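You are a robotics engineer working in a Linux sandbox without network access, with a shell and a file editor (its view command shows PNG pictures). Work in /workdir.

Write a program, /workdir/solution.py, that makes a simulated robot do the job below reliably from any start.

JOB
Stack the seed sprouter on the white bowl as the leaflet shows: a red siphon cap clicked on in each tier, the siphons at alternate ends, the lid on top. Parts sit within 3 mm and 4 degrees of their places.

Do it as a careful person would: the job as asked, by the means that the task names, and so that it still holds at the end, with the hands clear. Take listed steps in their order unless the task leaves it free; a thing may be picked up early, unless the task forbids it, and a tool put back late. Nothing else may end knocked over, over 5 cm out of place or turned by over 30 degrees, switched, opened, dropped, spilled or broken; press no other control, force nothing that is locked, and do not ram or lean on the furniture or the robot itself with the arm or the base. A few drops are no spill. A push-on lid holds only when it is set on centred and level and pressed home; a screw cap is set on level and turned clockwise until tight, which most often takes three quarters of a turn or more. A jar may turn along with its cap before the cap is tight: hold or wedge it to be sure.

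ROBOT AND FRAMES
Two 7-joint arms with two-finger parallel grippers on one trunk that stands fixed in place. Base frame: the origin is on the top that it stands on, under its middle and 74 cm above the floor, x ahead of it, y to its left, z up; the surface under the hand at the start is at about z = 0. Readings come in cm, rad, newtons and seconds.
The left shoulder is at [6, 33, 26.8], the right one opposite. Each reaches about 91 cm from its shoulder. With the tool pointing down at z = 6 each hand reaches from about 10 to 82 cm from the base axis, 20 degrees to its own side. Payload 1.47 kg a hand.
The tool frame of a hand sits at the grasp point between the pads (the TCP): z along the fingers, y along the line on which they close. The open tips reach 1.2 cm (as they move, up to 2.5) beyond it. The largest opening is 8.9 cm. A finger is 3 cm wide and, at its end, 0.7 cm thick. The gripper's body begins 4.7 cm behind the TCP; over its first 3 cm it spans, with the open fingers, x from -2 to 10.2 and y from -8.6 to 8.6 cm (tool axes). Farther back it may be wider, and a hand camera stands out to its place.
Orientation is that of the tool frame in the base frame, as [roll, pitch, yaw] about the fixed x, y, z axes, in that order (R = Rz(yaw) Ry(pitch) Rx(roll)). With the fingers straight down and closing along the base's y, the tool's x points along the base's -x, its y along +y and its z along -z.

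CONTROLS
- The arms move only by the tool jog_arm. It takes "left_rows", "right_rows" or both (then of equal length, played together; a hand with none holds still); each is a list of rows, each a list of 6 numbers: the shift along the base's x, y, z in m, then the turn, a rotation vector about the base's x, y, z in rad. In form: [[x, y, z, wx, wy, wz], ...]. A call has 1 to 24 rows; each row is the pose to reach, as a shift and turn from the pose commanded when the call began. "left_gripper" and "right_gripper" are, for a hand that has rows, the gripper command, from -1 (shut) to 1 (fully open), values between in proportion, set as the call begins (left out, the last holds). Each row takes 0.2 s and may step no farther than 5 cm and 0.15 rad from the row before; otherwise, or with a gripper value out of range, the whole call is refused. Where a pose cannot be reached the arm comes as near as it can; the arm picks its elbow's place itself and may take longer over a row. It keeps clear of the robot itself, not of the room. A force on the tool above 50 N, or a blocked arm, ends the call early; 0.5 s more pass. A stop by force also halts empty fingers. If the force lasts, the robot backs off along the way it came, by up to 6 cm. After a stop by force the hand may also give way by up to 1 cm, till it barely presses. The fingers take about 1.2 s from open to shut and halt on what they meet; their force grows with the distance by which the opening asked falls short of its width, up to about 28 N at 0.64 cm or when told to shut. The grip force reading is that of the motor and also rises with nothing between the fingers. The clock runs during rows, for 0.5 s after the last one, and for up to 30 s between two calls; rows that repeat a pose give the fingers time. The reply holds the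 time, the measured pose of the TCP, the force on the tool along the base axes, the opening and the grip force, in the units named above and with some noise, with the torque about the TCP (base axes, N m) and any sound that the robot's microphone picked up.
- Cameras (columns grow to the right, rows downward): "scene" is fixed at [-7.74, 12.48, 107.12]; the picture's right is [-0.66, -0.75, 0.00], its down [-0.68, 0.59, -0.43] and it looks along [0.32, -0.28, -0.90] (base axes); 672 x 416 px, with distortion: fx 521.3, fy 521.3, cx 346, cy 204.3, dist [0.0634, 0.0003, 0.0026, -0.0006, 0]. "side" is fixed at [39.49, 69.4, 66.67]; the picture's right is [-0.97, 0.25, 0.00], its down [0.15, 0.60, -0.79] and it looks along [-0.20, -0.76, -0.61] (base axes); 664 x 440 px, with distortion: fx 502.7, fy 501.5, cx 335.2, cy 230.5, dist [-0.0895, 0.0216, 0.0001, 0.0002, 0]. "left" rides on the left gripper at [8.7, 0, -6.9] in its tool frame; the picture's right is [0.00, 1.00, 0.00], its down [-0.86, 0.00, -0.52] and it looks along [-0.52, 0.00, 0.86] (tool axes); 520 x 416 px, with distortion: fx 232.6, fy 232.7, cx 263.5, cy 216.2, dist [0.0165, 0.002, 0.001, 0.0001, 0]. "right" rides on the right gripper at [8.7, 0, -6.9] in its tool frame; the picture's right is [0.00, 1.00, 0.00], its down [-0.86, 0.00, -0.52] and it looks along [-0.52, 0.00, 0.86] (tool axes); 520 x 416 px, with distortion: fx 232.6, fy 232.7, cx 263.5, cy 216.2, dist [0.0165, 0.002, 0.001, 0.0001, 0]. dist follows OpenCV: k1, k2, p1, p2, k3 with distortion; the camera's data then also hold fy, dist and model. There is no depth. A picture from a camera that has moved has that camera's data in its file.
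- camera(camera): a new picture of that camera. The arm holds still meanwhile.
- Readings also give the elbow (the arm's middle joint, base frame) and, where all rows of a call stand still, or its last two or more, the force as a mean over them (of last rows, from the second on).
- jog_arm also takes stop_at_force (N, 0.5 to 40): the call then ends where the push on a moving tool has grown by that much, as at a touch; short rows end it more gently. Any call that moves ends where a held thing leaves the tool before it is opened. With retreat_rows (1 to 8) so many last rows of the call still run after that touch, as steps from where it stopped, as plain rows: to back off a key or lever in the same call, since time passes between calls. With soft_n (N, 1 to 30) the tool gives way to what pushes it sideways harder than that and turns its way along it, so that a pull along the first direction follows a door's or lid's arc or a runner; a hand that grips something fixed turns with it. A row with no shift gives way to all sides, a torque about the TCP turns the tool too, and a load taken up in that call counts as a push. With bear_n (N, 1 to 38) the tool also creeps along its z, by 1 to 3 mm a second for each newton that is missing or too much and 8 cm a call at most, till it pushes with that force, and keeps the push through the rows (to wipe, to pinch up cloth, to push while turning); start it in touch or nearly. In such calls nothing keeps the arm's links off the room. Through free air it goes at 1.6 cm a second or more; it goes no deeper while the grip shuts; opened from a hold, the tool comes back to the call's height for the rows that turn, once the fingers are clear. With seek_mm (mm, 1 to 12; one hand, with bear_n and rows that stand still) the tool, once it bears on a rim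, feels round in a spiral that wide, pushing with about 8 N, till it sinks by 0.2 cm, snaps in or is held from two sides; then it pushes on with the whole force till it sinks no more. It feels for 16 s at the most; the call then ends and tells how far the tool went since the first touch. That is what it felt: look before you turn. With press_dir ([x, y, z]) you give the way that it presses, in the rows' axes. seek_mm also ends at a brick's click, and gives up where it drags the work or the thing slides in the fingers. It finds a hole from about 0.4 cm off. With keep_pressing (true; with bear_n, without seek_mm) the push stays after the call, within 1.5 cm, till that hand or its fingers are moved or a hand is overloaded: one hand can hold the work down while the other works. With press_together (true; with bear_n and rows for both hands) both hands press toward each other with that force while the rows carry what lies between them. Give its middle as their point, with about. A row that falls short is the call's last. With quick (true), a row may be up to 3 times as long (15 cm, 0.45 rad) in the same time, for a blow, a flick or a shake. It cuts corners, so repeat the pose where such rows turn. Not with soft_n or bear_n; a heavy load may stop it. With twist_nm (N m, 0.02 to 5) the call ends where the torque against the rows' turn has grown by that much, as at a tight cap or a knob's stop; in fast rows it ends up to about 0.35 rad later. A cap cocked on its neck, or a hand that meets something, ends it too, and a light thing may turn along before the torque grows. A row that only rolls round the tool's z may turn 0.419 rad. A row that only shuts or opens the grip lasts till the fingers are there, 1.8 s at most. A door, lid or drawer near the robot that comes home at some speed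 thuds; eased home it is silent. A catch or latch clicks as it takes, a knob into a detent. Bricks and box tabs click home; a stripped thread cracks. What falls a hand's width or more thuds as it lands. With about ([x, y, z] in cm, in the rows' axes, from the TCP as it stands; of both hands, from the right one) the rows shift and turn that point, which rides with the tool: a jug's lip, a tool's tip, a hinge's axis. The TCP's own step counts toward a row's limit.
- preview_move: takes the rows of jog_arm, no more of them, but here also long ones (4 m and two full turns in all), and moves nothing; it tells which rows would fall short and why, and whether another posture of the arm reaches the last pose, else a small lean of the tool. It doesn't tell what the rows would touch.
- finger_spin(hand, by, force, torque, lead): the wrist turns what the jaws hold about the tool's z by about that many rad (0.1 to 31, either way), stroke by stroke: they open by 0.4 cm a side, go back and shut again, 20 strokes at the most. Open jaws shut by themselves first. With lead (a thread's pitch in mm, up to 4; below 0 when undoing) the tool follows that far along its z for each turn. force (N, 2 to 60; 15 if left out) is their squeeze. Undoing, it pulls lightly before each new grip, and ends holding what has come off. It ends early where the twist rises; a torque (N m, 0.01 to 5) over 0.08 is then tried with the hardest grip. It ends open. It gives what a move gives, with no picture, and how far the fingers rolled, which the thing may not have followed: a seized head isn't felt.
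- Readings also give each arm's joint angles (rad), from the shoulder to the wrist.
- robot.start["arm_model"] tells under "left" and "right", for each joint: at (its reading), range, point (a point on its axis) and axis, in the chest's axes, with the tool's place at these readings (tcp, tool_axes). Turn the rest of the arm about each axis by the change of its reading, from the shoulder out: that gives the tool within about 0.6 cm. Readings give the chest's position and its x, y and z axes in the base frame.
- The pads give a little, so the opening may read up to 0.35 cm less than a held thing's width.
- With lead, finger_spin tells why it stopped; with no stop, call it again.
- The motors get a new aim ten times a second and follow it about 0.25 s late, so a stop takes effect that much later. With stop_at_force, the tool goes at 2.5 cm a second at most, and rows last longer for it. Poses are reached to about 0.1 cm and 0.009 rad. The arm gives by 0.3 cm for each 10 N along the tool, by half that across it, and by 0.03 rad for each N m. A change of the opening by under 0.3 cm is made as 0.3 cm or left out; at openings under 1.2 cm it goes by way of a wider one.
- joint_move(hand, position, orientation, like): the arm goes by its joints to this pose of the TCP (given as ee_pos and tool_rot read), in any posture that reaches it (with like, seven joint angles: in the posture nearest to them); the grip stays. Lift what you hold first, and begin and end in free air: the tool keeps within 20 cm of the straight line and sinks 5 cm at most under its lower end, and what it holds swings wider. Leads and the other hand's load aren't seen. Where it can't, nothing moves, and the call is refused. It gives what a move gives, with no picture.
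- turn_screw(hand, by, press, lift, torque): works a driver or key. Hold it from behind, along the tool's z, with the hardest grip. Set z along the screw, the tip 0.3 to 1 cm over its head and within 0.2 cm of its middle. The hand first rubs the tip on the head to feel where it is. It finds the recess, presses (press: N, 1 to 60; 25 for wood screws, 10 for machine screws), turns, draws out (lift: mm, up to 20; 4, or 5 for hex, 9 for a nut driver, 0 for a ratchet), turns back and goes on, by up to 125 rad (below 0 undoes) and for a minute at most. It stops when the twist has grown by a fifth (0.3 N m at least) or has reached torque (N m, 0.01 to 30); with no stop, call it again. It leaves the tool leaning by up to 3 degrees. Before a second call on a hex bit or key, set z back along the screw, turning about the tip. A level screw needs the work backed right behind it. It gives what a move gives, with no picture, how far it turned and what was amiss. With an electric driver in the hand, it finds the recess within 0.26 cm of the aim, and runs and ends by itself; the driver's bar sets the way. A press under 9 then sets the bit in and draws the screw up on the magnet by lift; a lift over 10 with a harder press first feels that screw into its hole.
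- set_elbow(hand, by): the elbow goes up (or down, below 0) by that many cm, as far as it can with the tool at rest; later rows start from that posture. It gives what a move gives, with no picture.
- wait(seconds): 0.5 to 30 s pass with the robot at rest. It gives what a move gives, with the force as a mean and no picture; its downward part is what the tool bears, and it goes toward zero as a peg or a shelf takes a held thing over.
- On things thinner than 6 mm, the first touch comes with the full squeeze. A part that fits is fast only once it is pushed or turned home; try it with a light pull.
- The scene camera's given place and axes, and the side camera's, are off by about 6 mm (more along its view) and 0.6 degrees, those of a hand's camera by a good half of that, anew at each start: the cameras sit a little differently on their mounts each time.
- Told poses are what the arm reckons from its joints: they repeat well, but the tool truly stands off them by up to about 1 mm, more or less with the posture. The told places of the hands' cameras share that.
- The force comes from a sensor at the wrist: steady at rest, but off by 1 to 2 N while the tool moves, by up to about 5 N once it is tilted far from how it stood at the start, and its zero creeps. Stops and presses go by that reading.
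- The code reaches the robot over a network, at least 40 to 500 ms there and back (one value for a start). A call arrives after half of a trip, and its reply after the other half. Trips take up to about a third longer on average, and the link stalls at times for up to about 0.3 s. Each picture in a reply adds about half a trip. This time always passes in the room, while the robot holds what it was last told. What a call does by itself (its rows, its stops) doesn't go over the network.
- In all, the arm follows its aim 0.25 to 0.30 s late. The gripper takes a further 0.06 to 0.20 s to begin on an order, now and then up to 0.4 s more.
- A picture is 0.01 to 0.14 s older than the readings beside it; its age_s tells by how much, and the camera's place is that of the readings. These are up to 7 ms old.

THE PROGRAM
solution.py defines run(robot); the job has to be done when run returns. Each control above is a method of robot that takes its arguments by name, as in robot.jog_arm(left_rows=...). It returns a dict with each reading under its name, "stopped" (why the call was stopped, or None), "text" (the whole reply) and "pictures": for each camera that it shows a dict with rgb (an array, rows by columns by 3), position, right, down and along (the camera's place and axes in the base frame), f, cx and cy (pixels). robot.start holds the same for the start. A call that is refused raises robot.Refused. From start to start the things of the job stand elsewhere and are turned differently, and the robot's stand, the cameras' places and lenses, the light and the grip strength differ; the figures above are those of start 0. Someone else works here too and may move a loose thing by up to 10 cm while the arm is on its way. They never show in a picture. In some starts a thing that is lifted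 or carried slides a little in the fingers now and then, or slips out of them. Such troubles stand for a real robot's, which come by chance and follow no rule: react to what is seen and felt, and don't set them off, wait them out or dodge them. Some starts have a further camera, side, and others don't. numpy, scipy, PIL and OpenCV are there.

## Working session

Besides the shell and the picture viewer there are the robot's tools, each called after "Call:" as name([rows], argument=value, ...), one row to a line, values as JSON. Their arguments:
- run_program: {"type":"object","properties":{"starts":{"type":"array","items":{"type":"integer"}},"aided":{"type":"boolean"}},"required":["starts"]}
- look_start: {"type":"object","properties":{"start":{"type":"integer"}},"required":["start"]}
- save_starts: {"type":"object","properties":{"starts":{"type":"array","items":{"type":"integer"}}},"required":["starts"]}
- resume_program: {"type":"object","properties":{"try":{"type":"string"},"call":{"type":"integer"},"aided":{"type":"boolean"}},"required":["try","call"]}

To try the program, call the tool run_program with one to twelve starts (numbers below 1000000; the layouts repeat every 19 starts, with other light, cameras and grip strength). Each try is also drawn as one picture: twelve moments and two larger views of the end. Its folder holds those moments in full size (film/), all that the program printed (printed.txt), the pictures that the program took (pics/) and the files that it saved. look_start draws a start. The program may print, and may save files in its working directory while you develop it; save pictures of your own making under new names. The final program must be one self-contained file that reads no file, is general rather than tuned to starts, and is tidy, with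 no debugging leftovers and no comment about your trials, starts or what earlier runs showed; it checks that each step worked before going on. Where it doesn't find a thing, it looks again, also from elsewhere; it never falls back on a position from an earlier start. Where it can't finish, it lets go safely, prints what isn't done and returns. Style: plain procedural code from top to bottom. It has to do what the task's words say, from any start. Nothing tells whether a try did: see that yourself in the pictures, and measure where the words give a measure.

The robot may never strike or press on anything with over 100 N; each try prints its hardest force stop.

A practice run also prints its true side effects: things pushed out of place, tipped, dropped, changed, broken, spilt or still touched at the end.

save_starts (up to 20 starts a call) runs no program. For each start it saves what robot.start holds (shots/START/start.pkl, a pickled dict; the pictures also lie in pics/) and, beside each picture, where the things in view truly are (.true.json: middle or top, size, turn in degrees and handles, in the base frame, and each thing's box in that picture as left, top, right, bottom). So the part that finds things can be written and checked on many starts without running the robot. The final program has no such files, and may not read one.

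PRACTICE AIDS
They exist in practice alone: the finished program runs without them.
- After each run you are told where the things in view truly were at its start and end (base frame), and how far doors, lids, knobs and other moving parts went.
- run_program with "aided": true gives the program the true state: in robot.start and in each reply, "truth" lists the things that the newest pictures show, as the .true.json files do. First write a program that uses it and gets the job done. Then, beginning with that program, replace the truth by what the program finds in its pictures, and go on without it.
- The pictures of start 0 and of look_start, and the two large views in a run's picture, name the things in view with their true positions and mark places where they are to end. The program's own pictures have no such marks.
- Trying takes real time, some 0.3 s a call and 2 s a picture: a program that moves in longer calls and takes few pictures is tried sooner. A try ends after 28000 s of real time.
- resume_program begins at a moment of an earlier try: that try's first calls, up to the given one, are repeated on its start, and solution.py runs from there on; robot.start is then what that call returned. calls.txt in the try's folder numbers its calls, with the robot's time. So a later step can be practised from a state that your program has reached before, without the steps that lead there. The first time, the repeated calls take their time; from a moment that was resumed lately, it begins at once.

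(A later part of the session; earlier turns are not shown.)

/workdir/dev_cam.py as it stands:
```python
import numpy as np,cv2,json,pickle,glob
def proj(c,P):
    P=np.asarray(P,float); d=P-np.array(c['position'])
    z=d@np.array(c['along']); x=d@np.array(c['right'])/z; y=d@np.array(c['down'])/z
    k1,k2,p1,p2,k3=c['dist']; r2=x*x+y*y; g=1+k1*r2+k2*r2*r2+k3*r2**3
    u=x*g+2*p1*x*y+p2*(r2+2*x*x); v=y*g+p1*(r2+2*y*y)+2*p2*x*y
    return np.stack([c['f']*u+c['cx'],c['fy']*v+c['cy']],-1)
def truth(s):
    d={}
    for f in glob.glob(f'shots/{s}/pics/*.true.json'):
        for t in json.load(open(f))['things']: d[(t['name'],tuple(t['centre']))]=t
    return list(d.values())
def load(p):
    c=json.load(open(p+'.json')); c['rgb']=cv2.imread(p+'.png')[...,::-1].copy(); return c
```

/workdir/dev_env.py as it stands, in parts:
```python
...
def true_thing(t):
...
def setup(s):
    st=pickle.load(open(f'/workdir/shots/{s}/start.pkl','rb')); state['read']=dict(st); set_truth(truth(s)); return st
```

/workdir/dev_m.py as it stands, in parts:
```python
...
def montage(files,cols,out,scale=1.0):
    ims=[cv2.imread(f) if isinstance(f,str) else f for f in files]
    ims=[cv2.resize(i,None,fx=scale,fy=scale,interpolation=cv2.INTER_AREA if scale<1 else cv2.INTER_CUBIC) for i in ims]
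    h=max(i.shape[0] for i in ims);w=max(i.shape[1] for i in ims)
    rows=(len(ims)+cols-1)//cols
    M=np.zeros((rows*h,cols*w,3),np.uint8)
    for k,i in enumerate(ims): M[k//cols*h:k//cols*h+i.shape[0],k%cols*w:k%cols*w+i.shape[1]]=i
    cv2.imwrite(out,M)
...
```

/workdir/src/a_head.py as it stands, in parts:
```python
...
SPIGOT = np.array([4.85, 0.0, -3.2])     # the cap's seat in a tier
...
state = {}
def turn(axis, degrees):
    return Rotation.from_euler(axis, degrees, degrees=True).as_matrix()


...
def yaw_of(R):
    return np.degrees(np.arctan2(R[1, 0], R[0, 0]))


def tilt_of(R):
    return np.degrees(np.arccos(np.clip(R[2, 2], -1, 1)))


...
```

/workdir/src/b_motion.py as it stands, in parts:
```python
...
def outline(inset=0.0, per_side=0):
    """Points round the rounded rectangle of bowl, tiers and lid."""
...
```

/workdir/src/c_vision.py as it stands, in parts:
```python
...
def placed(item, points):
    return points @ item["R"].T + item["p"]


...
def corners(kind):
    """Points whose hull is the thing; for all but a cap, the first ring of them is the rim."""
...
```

```bash
cd /workdir && cat src/d_look.py && cat build.py dev_wrap.py dev_env.py
```

```text
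# ---------------------------------------------------------------- looking about

def busy_penalty(hand):
    """It is worth a little to go on with the arm that is at work."""
    return 0.6 * (np.abs(joints(hand) - PARKED).max() < 0.2)


def aim(target, eyes, hands=HANDS, most=22.0):
    """A plan to put a hand camera at one of these (cost, place), with the target well in its picture."""
    options = []
    for cost, place in eyes:
        sight = unit(target - place)
        for lean in (CAMERA_SLANT, 12.0, -8.0):
            for yaw in range(0, 360, 30):
                R = tool_axes(yaw, lean)
                off = np.degrees(np.arccos(min(1.0, sight @ R @ CAMERA_ALONG)))
                if off < most and sight @ R @ CAMERA_DOWN < 0.15:
                    options.append({"cost": cost + off / 50, "route": [(place - R @ CAMERA_PLACE, R)]})
    return cheapest(choose(hand, [{**option, "cost": option["cost"] + busy_penalty(hand)} for option in options],
                           WIDE, floor=SAFE_HEIGHT + 0.4) for hand in hands)


def look(plan):
    return take_picture(plan["hand"]) if plan and travel(plan) else None


def look_down(target, height, hands=HANDS):
    eyes = [(np.hypot(x, y) / 3 + up / 5, target + [x, y, height + up])
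            for x, y in ((0, 0), (3, 0), (0, 3), (0, -3), (7, 0)) for up in (0, 4)]
    return look(aim(target, eyes, hands))


def nearer_hand(item):
    return "left" if item["p"][1] > 0 else "right"


def box_round(item, reach):
    x, y, _ = item["p"]
    return x - reach, x + reach, y - reach, y + reach


def same_way(item, like):
    """These things look the same after half a turn: take the way round that is nearer to the known one."""
    return item if item["R"][:, 0] @ like["R"][:, 0] > 0 else {**item, "R": item["R"] @ turn("z", 180)}


def well_seen(item, share=0.6):
    return item is not None and item["found"] > share and item["spread"] < 0.25


def stack_top():
    return stack_parts()[-1]


def note_stack(top):
    yaw = yaw_of(top["R"]) + 180 * max(state["level"] - 1, 0)
    state["bowl"] = thing("bowl", top["p"] - UP * TIER_RISE * state["level"], turn("z", yaw))


def find_stack(view):
    """Measure the stack's top rim anew; someone may have shifted it."""
    top = stack_top()
    doubt = (1, 1, 0.1, 0.003, 0.003, 0.1)
    seen = fit([view], top, doubt, rim_only=True)
    if not well_seen(seen, 0.75):
        view = hide(view, [state["leaflet"]])
        rough = find_trays([view], top["kind"], top["p"][2], box_round(top, 12), 1)[0]
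        again = fit([view], same_way(rough, top), doubt, rim_only=True)
        seen = again if again["found"] > seen["found"] else seen
    log("   stack", seen["p"], yaw_of(seen["R"]), "shift", seen["p"] - top["p"], "found", seen["found"], seen["spread"], "tilt", tilt_of(seen["R"]))
    if not well_seen(seen, 0.55) or abs(seen["p"][2] - top["p"][2]) > 0.5:
        return False
    note_stack(seen)
    return True


def extra_views():
    """Pictures from over the corners and the middle of the table."""
    views = []
    for x, y in ((22, 40), (45, 45), (33, 0), (14, -14), (24, state["side"] + 14), (48, state["side"] + 16)):
        views.append(look_down(np.array([x, y, 0.0]), 34))
    return [view for view in views if view]


def survey(thorough=False):
    """Find roughly all that is not stacked yet; tells whether all of it was found."""
    views = extra_views() if thorough else []
    for hand in sorted(HANDS, key=busy_penalty) * 2:
        go_to(hand, LOOKOUT)
    for hand in HANDS:
        set_gap(hand, WIDE)
        views.append(take_picture(hand))
    if state["leaflet"] is None:
        state["leaflet"] = find_leaflet(views)
        state["side"], state["end"] = find_table_ends(views)
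        if state["leaflet"] is not None:
            state["front"] = state["leaflet"]["p"][0] + LEAFLET_DEPTH
    views = [hide(view, [state["leaflet"]]) for view in views]
    table = (6, state["front"] - 5, state["side"] + 3, state["end"] - 3)
    lid = find_trays(views, "lid", BOARD + DEPTH["lid"], table, 1)[0]
    state["lid"] = lid if lid["score"] > 0.55 else None
    if state["bowl"] is None:
        bowl = find_trays([hide(view, [state["lid"]]) for view in views], "bowl", BOWL_HEIGHT, table, 1)[0]
        state["bowl"] = bowl if bowl["score"] > 0.5 else None
    else:
        top = stack_top()
        rough = find_trays(views, top["kind"], top["p"][2], box_round(top, 11), 1)[0]
        if rough["score"] > 0.6 and np.linalg.norm(rough["p"] - top["p"]) > 3:
            note_stack(same_way(rough, top))
    others = [hide(view, stack_parts() + [state["lid"]]) for view in views]
    tiers = find_trays(others, "tier", BOARD + DEPTH["tier"], table, 3 - state["level"])
    state["tiers"] = [tier for tier in tiers if tier["score"] > 0.42]
    state["caps"] = []
    for view in sorted(views, key=lambda view: eye(view)[1]):
        for spot in red_spots(hide(view, stack_parts()), 1.5):
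            x, y, _ = spot["p"]
            known = [cap for cap in state["caps"] if cap["source"] is not view]
            if -12 < x < state["front"] + 3 and state["side"] - 3 < y < state["end"] + 1:
                if all(np.linalg.norm(cap["p"] - spot["p"]) > 3 for cap in known):
                    state["caps"].append({**thing("cap", spot["p"], np.eye(3)), "source": view, "trouble": 0})
    log("survey", *[(t["kind"], t["p"], round(t["score"], 2)) for t in [lid] + tiers], "caps", [c["p"] for c in state["caps"]], "bowl", state["bowl"] and state["bowl"]["p"], state["side"], state["end"])
    return (state["bowl"] is not None and state["lid"] is not None and len(state["tiers"]) == 3 - state["level"]
            and len(state["caps"]) >= 3 - state["clicked"])


def bowl_views(hand):
    """Where to look at the bowl from: near and far, off the picture's middle, and from both long sides."""
    bowl = state["bowl"]
    outward = yaw_of(np.c_[bowl["p"] - SHOULDER[hand]])
    views = []
    for yaw, aside, height in ((130, 0, 17), (0, 11, 24), (0, -11, 24), (-130, 0, 19)):
        options = []
        for swing in (0, 20, -20, 40, -40):
            for lean in (CAMERA_SLANT, 18.0):
                R = tool_axes(outward + yaw + swing, lean)
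                place = bowl["p"] + UP * height + aside * R[:, 1]
                options.append({"cost": abs(swing) / 40 + (lean < 20), "route": [(place - R @ CAMERA_PLACE, R)]})
        views.append(options)
    for side in (90, -90):
        options = []
        for swing in (0, 15, -15, 30, -30):
            for slant in (44, 36):
                R = tool_axes(yaw_of(bowl["R"]) + side + swing, CAMERA_SLANT - slant)
                route = [(bowl["p"] - R @ (22 * CAMERA_ALONG + CAMERA_PLACE), R)]
                options.append({"cost": abs(swing) / 30 + (slant < 40), "route": route})
        views.insert(1 if (yaw_of(bowl["R"]) + side - outward) % 360 < 180 else -1, options)
    return views


def calibrate(hand):
    """Learn how the hand's camera really sits, from the bowl; also see on which side the bowl's blue dot is."""
    sightings, plans = [], bowl_views(hand)
    for options in plans:
        view = look(choose(hand, options, WIDE, floor=SAFE_HEIGHT + 0.4))
        if view is None:
            continue
        view = hide(view, [state["leaflet"], state["lid"]])
        rough = same_way(find_trays([view], "bowl", BOWL_HEIGHT, box_round(state["bowl"], 12), 1)[0], state["bowl"])
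        seen = fit([view], rough, (2, 2, 1, 0.02, 0.02, 0.2), rim_only=True)
        log("   bowl", seen["p"], yaw_of(seen["R"]), rough["score"], seen["found"], seen["spread"])
        if rough["score"] > 0.4 and np.linalg.norm((rough["p"] - state["bowl"]["p"])[:2]) > 3:
            state["bowl"] = rough
            return False
        if well_seen(seen):
            sightings.append((view, seen["edges"][0]))
    if len(sightings) < 4:
        return False
    bowl, worst = fit_mount(hand, state["bowl"], sightings)
    if worst > 0.7:
        state["mount"][hand] = np.zeros(6)
        return False
    state["dot"] += sum(dot_votes(view, bowl) for view, _ in sightings)
    note_stack(bowl)
    return True


def measure_tray(view, item):
    """A loose tier or the lid in a near picture, wherever it now stands."""
    kind = item["kind"]
    masked = hide(view, [other for other in obstacles([item]) if other["kind"] in ("leaflet", "bowl")])
    seen = fit([view], item, STANDING[kind])
    if not well_seen(seen, 0.8):
        for rough in find_trays([masked], kind, item["p"][2], box_round(item, 12), 2):
            taken = any(np.linalg.norm((rough["p"] - o["p"])[:2]) < 4 for o in obstacles([item]) if o["kind"] == kind)
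            for doubt in (STANDING[kind], (3, 3, 3, 0.3, 0.3, 0.3)) if rough["score"] > 0.35 and not taken else ():
                again = fit([view], same_way(rough, item), doubt, (20, 12, 6, 3, 2, 2))
                seen = again if again["found"] > seen["found"] + 0.05 else seen
    log("  ", kind, seen["p"], yaw_of(seen["R"]), "tilt", tilt_of(seen["R"]), "shift", seen["p"] - item["p"], "found", seen["found"], seen["spread"])
    if not well_seen(seen):
        return None
    shift = np.linalg.norm((seen["p"] - item["p"])[:2])
    item.update(p=seen["p"], R=seen["R"])
    return shift


def inspect_tray(item):
    """Look at a loose tier or the lid from straight above; of a tier, also see at which end its spigot is."""
    votes = 0.0
    for height in (18, 21, 16, 24):
        view = look_down(item["p"], height, [nearer_hand(item)]) or look_down(item["p"], height)
        shift = measure_tray(view, item) if view else None
        if shift is None or shift > 2.5:
            continue
        votes += spigot_votes(view, item) if item["kind"] == "tier" else 9.0
        if abs(votes) > 1.5:
            item["R"] = item["R"] @ turn("z", 0 if votes > 0 else 180)
            return True
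    return False


def nearest_spot(view, cap, reach=12.0):
    """The red spot that is this cap, and none of the others."""
    others = [c for c in state["caps"] if c is not cap]
    spots = red_spots(hide(view, [state["leaflet"]]), cap["p"][2])
    if state["clicked"] == state["level"] or cap["p"][2] < BOWL_HEIGHT:
        spots = [s for s in spots if all(sample(hide(view, stack_parts())["free"], s["pixel"][None]) > 0)]
    spots = [s for s in spots if np.linalg.norm(s["p"] - cap["p"]) < min(
        [reach] + [max(d, 12 * (d > 2.5)) for d in (np.linalg.norm((s["p"] - c["p"])[:2]) for c in others)])]
    return min(spots, key=lambda spot: np.linalg.norm(spot["p"] - cap["p"]), default=None)


def cap_eyes(cap, views, ends):
    """Places to see a cap from: in free sight, well apart from the earlier ones and, if asked, facing an end."""
    eyes = []
    blocking = obstacles([cap])
    for slant in (0, 20, 35, 48):
        for heading in range(0, 360, 30) if slant else (0,):
            way = turn("z", heading) @ turn("y", slant) @ UP
            line = cap["p"] + np.linspace(1.5, 16, 20)[:, None] * way
            nearest = min([np.degrees(np.arccos(min(1, way @ unit(eye(view) - cap["p"])))) for view in views] + [40])
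            room = min([distance_to(item, line).min() for item in blocking] + [1.6])
            if room > 0.4 and nearest > 18:
                cost = (40 - nearest) / 12 + 2.5 * (1.6 - room) + (0 if views else slant / 30)
                cost += 6 * max(0.62 - abs(way @ cap["R"][:, 2]), 0) if ends else 0
                eyes += [(cost, cap["p"] + 19 * way), (cost + 0.5, cap["p"] + 23 * way)]
    return eyes


def inspect_cap(cap, hands=HANDS):
    """Look at a cap from several sides, till its place, its axis and its open end are sure."""
    views, spots, seen = [], [], None
    for _ in range(7):
        plan = aim(cap["p"], cap_eyes(cap, views, seen is not None), [views[0]["name"]] if views else hands)
        if plan is None and views:
            hands, views, spots = [other(views[0]["name"])], [], []
            continue
        view = look(plan)
        spot = nearest_spot(view, cap) if view else None
        if spot is None:
            return False
        if np.linalg.norm(spot["p"] - cap["p"]) > 2.5:
            views, spots, seen = [], [], None
            cap["p"] = spot["p"]
            continue
        views, spots = views[-2:] + [view], spots[-2:] + [spot]
        if len(views) == 1:
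            cap["p"] = spot["p"]
            continue
        seen = fit_cap(views, spots)
        log("   cap", seen["p"], seen["R"][:, 2], "found", seen["found"], seen["spread"])
        if not well_seen(seen, 0.7) or seen["p"][2] < 0.3:
            views, spots, seen = views[-1:], spots[-1:], None
            continue
        votes = sum(hole_votes(view, seen) for view in views)
        cap.update(p=seen["p"], R=seen["R"] @ turn("x", 0 if votes >= 0 else 180))
        if abs(votes) >= 0.8:
            return True
    return False
import sys,glob,re
mode=sys.argv[1]
parts=[open(f).read().rstrip('\n') for f in sorted(glob.glob('/workdir/src/[a-z]_*.py'))]
text='\n\n\n'.join(parts)+'\n'
if mode=='dev':
    for f in sys.argv[2:]: text+='\n\n'+open(f).read()
    text+=open('/workdir/dev_wrap.py').read()
else:
    text=''.join(l for l in text.splitlines(True) if not l.lstrip().startswith('log('))
compile(text,'solution.py','exec')
open('/workdir/solution.py','w').write(text)
print(mode,len(text.splitlines()),'lines')

# ---- development harness (not part of the final program)
import pickle as _pickle, time as _time, traceback as _tb
np.set_printoptions(precision=2, suppress=True, linewidth=220, legacy="1.25")
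class _Rec:
    def __init__(self, robot):
        self._r = robot; self.start = robot.start; self.Refused = robot.Refused; self.tape = []; self.truth = robot.start.get('truth')
        self._keep('start', {}, robot.start)
    def _keep(self, name, kw, reply):
        r = {k: v for k, v in reply.items() if k != 'pictures'}
        r['pictures'] = {c: {k: (v if k != 'rgb' else int(v.astype(np.int64).sum())) for k, v in p.items()} for c, p in (reply.get('pictures') or {}).items()}
        self.tape.append((name, kw, r))
    def __getattr__(self, name):
        f = getattr(self._r, name)
        def g(**kw):
            try: reply = f(**kw)
            except self.Refused as e:
                self.tape.append((name, kw, str(e))); raise
            self._keep(name, kw, reply)
            if name == 'camera': self.truth = reply.get('truth')
            if reply.get('stopped') and 'stop_at_force' not in kw: log('   STOPPED', name, reply['stopped'])
            if 'heard' in reply.get('text', ''): log('   HEARD', [l for l in reply['text'].split('\n') if 'heard' in l], reply.get('heard'))
            return reply
        return g
def log(*a):
    r = state.get('robot')
    print('[%d %.0fs]' % (len(r.tape) - 1, state['read'].get('clock', 0)) if hasattr(r, 'tape') else '', *[round(float(x), 2) if isinstance(x, (float, np.floating)) else x for x in a], flush=True)
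_run = run
def run(robot):
    rec = _Rec(robot); t0 = _time.process_time()
    try: _run(rec)
    except Exception: print(_tb.format_exc())
    finally:
        print('cpu', round(_time.process_time() - t0, 1))
        if getattr(robot, 'replaying', 0) is not True: _pickle.dump(rec.tape, open('tape.pkl', 'wb'))
import sys,pickle,time,glob,json
import numpy as np
from dev_cam import truth
np.set_printoptions(precision=2,suppress=True,linewidth=200,legacy="1.25")
def log(*a): print(*a)
for f in sorted(glob.glob('/workdir/src/[a-e]_*.py')): exec(compile(open(f).read(),f,'exec'))
def true_thing(t):
    c=np.array(t['centre'],float); R=turn('z',t['yaw']); n=t['name']
    if n=='drip bowl': return thing('bowl',c+UP*2.4,R)
    if n=='sprouting tier': return thing('tier',c+UP*2,R)
    if n=='sprouter lid': return thing('lid',c-UP*0.55,R)
    if n=='siphon cap': return thing('cap',c,R@turn('y',t['tilt']))
    if 'leaflet' in n:
        R=turn('z',t['yaw']+90); return thing('leaflet',c*[1,1,0]-R[:,0]*9.65,R)
    return thing(n,c,R)
def set_truth(ts):
    T=[true_thing(t) for t in ts]; g=lambda k:[t for t in T if t['kind']==k]
    b=g('siphon board')[0]['p']
    state.update(bowl=g('bowl')[0],level=0,tiers=g('tier'),caps=g('cap'),lid=g('lid')[0],leaflet=g('leaflet')[0],front=b[0]+37.3,side=b[1]-35,load={'left':None,'right':None})
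def setup(s):
    st=pickle.load(open(f'/workdir/shots/{s}/start.pkl','rb')); state['read']=dict(st); set_truth(truth(s)); return st
```

View /workdir/start0/pics/000_scene.png

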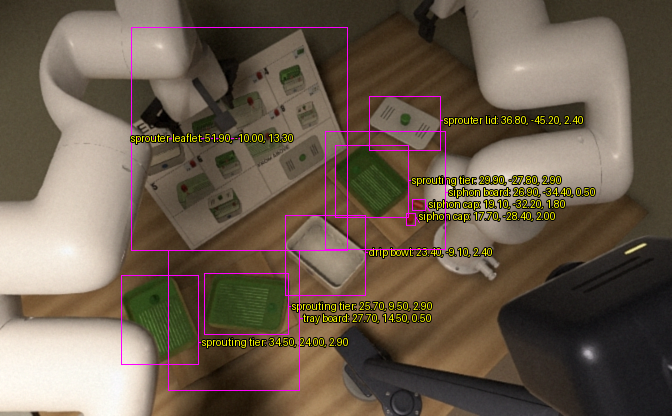

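```bash
cd /workdir && cat ex5.py ex6.py ex8.py | head -200; cat dev_cam.py dev_m.py; ls runs; cat shots/0/pics/000_scene.true.json | head -80
```

```text
def run(robot):
    note(robot.start); S['truth']=robot.start['truth']
    h='right'
    jmove(robot,'left',[35,40,30],rz(-60)@DOWN)
    t=T('sprouting tier',[34.9,-12.8]); cap=T('siphon cap',[22.7,-19.4])
    c=np.array(t['centre']); k=np.array(cap['centre'])
    R=rz(180)@DOWN
    jmove(robot,h,[30,-20,25],R); grip(robot,h,3.2)
    jmove(robot,h,[k[0],k[1],10],R); pic(robot,h)
    move(robot,h,[k[0],k[1],3.1+2.5-1.3],stop_at_force=5); brief(h,'down'); pic(robot,h)
    grip(robot,h,0); brief(h,'pinch'); pic(robot,h); seen('siphon cap')
    move(robot,h,[k[0],k[1],10]); pic(robot,h); seen('siphon cap')
    s=c+[4.9,0,0]
    move(robot,h,[s[0],s[1],10]); pic(robot,h)
    move(robot,h,[s[0],s[1],7.0]); pic(robot,h); seen('siphon cap')
    for z in np.arange(6.8,3.9,-0.15):
        p=pose(h)[0]
        r=note(robot.jog_arm(right_rows=[[0,0,-0.0015,0,0,0]]*3)); brief(h,round(z,2)); 
        if 'sound' in r['text'] or r['stopped'] or 'click' in r['text']: extra(r)
        if r['right_contact_force'][2]>30: break
    pic(robot,h); seen('siphon cap sprouting tier')
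    r=note(robot.jog_arm(right_rows=[[0,0,0.012,0,0,0]]*3)); brief(h,'pull'); extra(r)
    pic(robot,h); seen('siphon cap sprouting tier')
    r=note(robot.jog_arm(right_rows=[[0,0,-0.005,0,0,0]],stop_at_force=3)); brief(h,'back'); extra(r)
    grip(robot,h,3.2); move(robot,h,[s[0],s[1],12]); pic(robot,h); seen('siphon cap sprouting tier')
def run(robot):
    note(robot.start); h='right'; show(h)
    for f in (6,9,12,15,18,21,25):
        r=note(robot.jog_arm(right_rows=[[0]*6]*8,bear_n=f)); brief(h,'bear %d'%f); extra(r)
        r=note(robot.jog_arm(right_rows=[[0,0,0.0003*f+0.005,0,0,0]]*3))
        brief(h,' pull'); extra(r); pic(robot,h)
        print([ (t['centre'],t['tilt']) for t in S['seen'] if t['name'] in('sprouting tier','siphon cap') and t['centre'][1]<0 and t['centre'][0]>33])
def jm(hand,q):
    q=np.array(q,float); tcp,tool=forward(hand,q)[:2]; q0=joints(hand); t0=state['read']['clock']
    try:
        r=call("joint_move", hand=hand, position=tcp[0].tolist(), like=q.tolist(), orientation=Rotation.from_matrix(tool[0]).as_euler("xyz").tolist())
    except state['robot'].Refused as e:
        log('REFUSED',q0,'->',q,tcp[0]); return False
    d=np.abs(joints(hand)-q).max()
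    log('ok ' if d<0.1 else 'OFF',q0,'->',q,joints(hand) if d>=0.1 else '',round(d,3),tcp[0],round(r['clock']-t0,1))
    return d<0.1
def run(robot):
    state.update(robot=robot,read=dict(robot.start),bowl=None,level=0,tiers=[],caps=[],lid=None,leaflet=None,front=62.0,side=-47.0,load={'left':None,'right':None})
    for h in HANDS: log(travel(h,LOOKOUT))
    h='left'
    mid=[0.6,-0.64,0.04,2.26,-0.28,1.51,1.19]
    for goal in (PARKED,[0,-1.0,0,1.9,0,1.9,0],[0,-0.9,0,2.0,0,1.8,0],[0,-0.9,0,2.2,0,1.6,0],[0,-0.7,0,1.7,0,2.0,0],LOOKOUT):
        jm(h,mid); jm(h,goal); jm(h,LOOKOUT)
    jm(h,PARKED); jm(h,LOOKOUT)
    for sw in (-0.9,-0.5,0.5,0.9):
        q,g=inverse(h,*forward(h,np.array(mid))[:2],np.array([mid])+[-sw,0,sw,0,0,0,0],30); jm(h,q[0])
    jm(h,LOOKOUT)
import numpy as np,cv2,json,pickle,glob
def proj(c,P):
    P=np.asarray(P,float); d=P-np.array(c['position'])
    z=d@np.array(c['along']); x=d@np.array(c['right'])/z; y=d@np.array(c['down'])/z
    k1,k2,p1,p2,k3=c['dist']; r2=x*x+y*y; g=1+k1*r2+k2*r2*r2+k3*r2**3
    u=x*g+2*p1*x*y+p2*(r2+2*x*x); v=y*g+p1*(r2+2*y*y)+2*p2*x*y
    return np.stack([c['f']*u+c['cx'],c['fy']*v+c['cy']],-1)
def truth(s):
    d={}
    for f in glob.glob(f'shots/{s}/pics/*.true.json'):
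        for t in json.load(open(f))['things']: d[(t['name'],tuple(t['centre']))]=t
    return list(d.values())
def load(p):
    c=json.load(open(p+'.json')); c['rgb']=cv2.imread(p+'.png')[...,::-1].copy(); return c
import cv2,numpy as np,sys
def montage(files,cols,out,scale=1.0):
    ims=[cv2.imread(f) if isinstance(f,str) else f for f in files]
    ims=[cv2.resize(i,None,fx=scale,fy=scale,interpolation=cv2.INTER_AREA if scale<1 else cv2.INTER_CUBIC) for i in ims]
    h=max(i.shape[0] for i in ims);w=max(i.shape[1] for i in ims)
    rows=(len(ims)+cols-1)//cols
    M=np.zeros((rows*h,cols*w,3),np.uint8)
    for k,i in enumerate(ims): M[k//cols*h:k//cols*h+i.shape[0],k%cols*w:k%cols*w+i.shape[1]]=i
    cv2.imwrite(out,M)
if __name__=='__main__':
    montage(sys.argv[4:],int(sys.argv[2]),sys.argv[1],float(sys.argv[3]))
002_start3
003_start3
004_start2
006_start2
007_start2
008_start1
009_start1
010_start1
011_start19
011_start21
011_start25
011_start27
011_start31
011_start34
012_start22
{"time_s": 0.0, "things": [{"name": "drip bowl", "centre": [23.4, -9.1, 2.4], "size": [15.0, 10.0, 4.8], "yaw": -172.0, "tilt": 0, "foot_top_z": [0.0, 4.8], "box": [285, 215, 365, 295]}, {"name": "sprouting tier", "centre": [25.7, 9.5, 2.9], "size": [15.0, 10.0, 4.0], "yaw": -138.0, "tilt": 0, "foot_top_z": [0.9, 4.9], "box": [204, 273, 288, 334]}, {"name": "sprouting tier", "centre": [34.5, 24.0, 2.9], "size": [15.0, 10.0, 4.0], "yaw": -13.0, "tilt": 0, "foot_top_z": [0.9, 4.9], "box": [121, 275, 198, 364]}, {"name": "sprouting tier", "centre": [29.9, -27.8, 2.9], "size": [15.0, 10.0, 4.0], "yaw": 0.0, "tilt": 0, "foot_top_z": [0.9, 4.9], "box": [335, 145, 408, 217]}, {"name": "sprouter lid", "centre": [36.8, -45.2, 2.4], "size": [15.0, 10.0, 2.9], "yaw": -164.0, "tilt": 0, "foot_top_z":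 [0.9, 3.8], "box": [369, 96, 440, 150]}, {"name": "siphon cap", "centre": [17.7, -28.4, 2.0], "size": [1.7, 1.7, 2.2], "yaw": -90.0, "tilt": 0, "foot_top_z": [0.9, 3.1], "box": [406, 213, 415, 225]}, {"name": "siphon cap", "centre": [19.1, -32.2, 1.8], "size": [1.7, 1.7, 2.2], "yaw": 22.0, "tilt": 90, "foot_top_z": [0.9, 2.6], "box": [412, 199, 425, 210]}, {"name": "siphon cap", "centre": [16.7, -36.2, 1.8], "size": [1.7, 1.7, 2.2], "yaw": 101.0, "tilt": 90, "foot_top_z": [0.9, 2.6]}, {"name": "sprouter leaflet", "centre": [51.9, -10.0, 13.3], "size": [42.0, 19.3, 26.5], "yaw": -93.0, "tilt": 0, "foot_top_z": [0.0, 26.5], "box": [131, 27, 347, 250]}, {"name": "siphon board", "centre": [26.9, -34.4, 0.5], "size": [25.0, 24.0, 0.9], "yaw": -90.0, "tilt": 0, "foot_top_z": [0.0, 0.9], "box": [325, 131, 445, 249]}, {"name": "tray board", "centre": [27.7, 14.5, 0.5], "size": [25.0, 18.0, 0.9], "yaw": -102.0, "tilt": 0, "foot_top_z": [0.0, 0.9], "box": [168, 250, 299, 390]}]}
```

```bash
cd /workdir && cat > dev_l2.py <<'E'
from dev_env import *
import cv2
ims=[]
for s in range(19):
    setup(s)
    T=[true_thing(t) for t in truth(s)]
    print(s,'bowl',state['bowl']['p'][:2],round(yaw_of(state['bowl']['R'])),'caps',[(tuple(np.round(c['p'],1)),round(tilt_of(c['R']))) for c in state['caps']])
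    im=np.full((330,520,3),255,np.uint8); S=4.2
    px=lambda P:np.stack([260-P[...,1]*S,300-P[...,0]*S],-1).astype(np.int32)
    for t in truth(s):
        if 'board' in t['name']:
            a,b,_=t['size']; P=np.array([[a,b,0],[-a,b,0],[-a,-b,0],[a,-b,0]])/2@turn('z',t['yaw']).T+t['centre']; cv2.polylines(im,[px(P)],True,(90,160,200),1)
    for t in [state['bowl'],state['lid']]+state['tiers']:
        cv2.polylines(im,[px(placed(t,np.c_[outline(),np.zeros(28)]))],True,{'bowl':(200,0,0),'lid':(120,120,120),'tier':(0,150,0)}[t['kind']],2)
        if t['kind']!='lid': cv2.circle(im,tuple(int(v) for v in px(placed(t,SPIGOT))),3,(0,0,0),1)
    for c in state['caps']: cv2.fillConvexPoly(im,cv2.convexHull(px(placed(c,corners('cap')))),(0,0,255))
    cv2.polylines(im,[px(placed(state['leaflet'],np.array([[0,-21,0],[0,21,0],[19,21,0],[19,-21,0]])))],True,(0,0,0),1)
    for b in ((6,33,0),(6,-33,0),(0,0,0)): cv2.circle(im,tuple(int(v) for v in px(np.array(b,float))),int(6*S),(0,0,0),1)
    cv2.line(im,tuple(int(v) for v in px(np.array([0,state['side'],0]))),tuple(int(v) for v in px(np.array([70,state['side'],0]))),(0,0,0),2)
    cv2.putText(im,str(s),(5,25),0,0.9,(0,0,0),2); ims.append(im)
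from dev_m import montage
montage(ims,4,'v/layouts.png',0.9)
E
python dev_l2.py
```

```text
0 bowl [23.4 -9.1] -172 caps [((17.7, -28.4, 2.0), 0), ((19.1, -32.2, 1.8), 90), ((16.7, -36.2, 1.8), 90)]
1 bowl [32.2  5.1] -122 caps [((22.9, -10.1, 1.8), 90), ((22.7, -19.4, 2.0), 0), ((26.9, -23.8, 1.8), 90)]
2 bowl [40.4 -4.9] 72 caps [((29.3, -24.1, 1.8), 90), ((28.1, -32.3, 1.8), 90), ((22.8, -35.8, 1.1), 180)]
3 bowl [38.8 -7. ] -170 caps [((29.0, -20.4, 1.8), 90), ((27.7, -29.4, 2.0), 0), ((20.6, -35.3, 0.9), 90)]
4 bowl [33.4  5.2] 113 caps [((27.6, -9.3, 1.8), 90), ((29.5, -17.8, 1.8), 90), ((23.1, -21.6, 1.1), 180)]
5 bowl [36.8  4.9] -73 caps [((27.7, -13.4, 2.0), 0), ((30.8, -20.3, 1.8), 90), ((22.1, -29.7, 0.8), 90)]
6 bowl [33.2 -3.4] -72 caps [((28.9, -23.3, 1.8), 90), ((28.0, -29.0, 1.8), 90), ((19.5, -39.4, 0.9), 90)]
7 bowl [34.5 -4.8] -89 caps [((29.0, -17.5, 1.7), 90), ((27.9, -29.3, 2.0), 0), ((21.7, -36.1, 0.9), 90)]
8 bowl [26.4 11.2] -37 caps [((19.3, -1.8, 1.8), 90), ((17.8, -13.7, 2.0), 0), ((10.7, -23.7, 0.9), 90)]
9 bowl [33.  -4.8] -54 caps [((29.7, -20.1, 1.8), 90), ((30.0, -28.4, 1.8), 90), ((19.0, -36.2, 0.9), 90)]
10 bowl [23.8  5. ] 103 caps [((17.7, -12.8, 2.0), 0), ((18.1, -20.7, 1.8), 90), ((10.3, -23.3, 0.9), 90)]
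11 bowl [25.6  9.7] -99 caps [((21.0, -6.4, 1.8), 90), ((18.8, -14.1, 2.0), 0), ((10.9, -21.4, 0.9), 90)]
12 bowl [32.6  0.1] 150 caps [((22.7, -18.4, 2.0), 0), ((22.7, -24.4, 2.0), 0), ((19.0, -27.5, 1.2), 121)]
13 bowl [35.5  3.7] 23 caps [((27.7, -13.4, 2.0), 0), ((30.7, -21.8, 1.8), 90), ((20.8, -25.8, 0.9), 90)]
14 bowl [27.2 -4.8] 41 caps [((25.2, -24.3, 1.8), 90), ((22.7, -29.4, 2.0), 0), ((24.2, -37.5, 1.8), 90)]
15 bowl [29.4  4.6] -94 caps [((23.0, -7.8, 1.8), 90), ((22.9, -15.8, 1.8), 90), ((17.1, -21.2, 0.9), 90)]
16 bowl [35.8 -2.3] -109 caps [((29.0, -14.1, 1.8), 90), ((28.6, -26.2, 2.0), 0), ((28.5, -30.2, 1.8), 90)]
17 bowl [34.1  2.1] -145 caps [((23.2, -11.9, 1.8), 90), ((23.0, -23.3, 2.0), 0), ((15.0, -27.2, 0.9), 90)]
18 bowl [24.8  7.6] 94 caps [((17.9, -10.3, 1.8), 90), ((17.7, -19.4, 2.0), 0), ((11.4, -21.1, 0.9), 90)]
```

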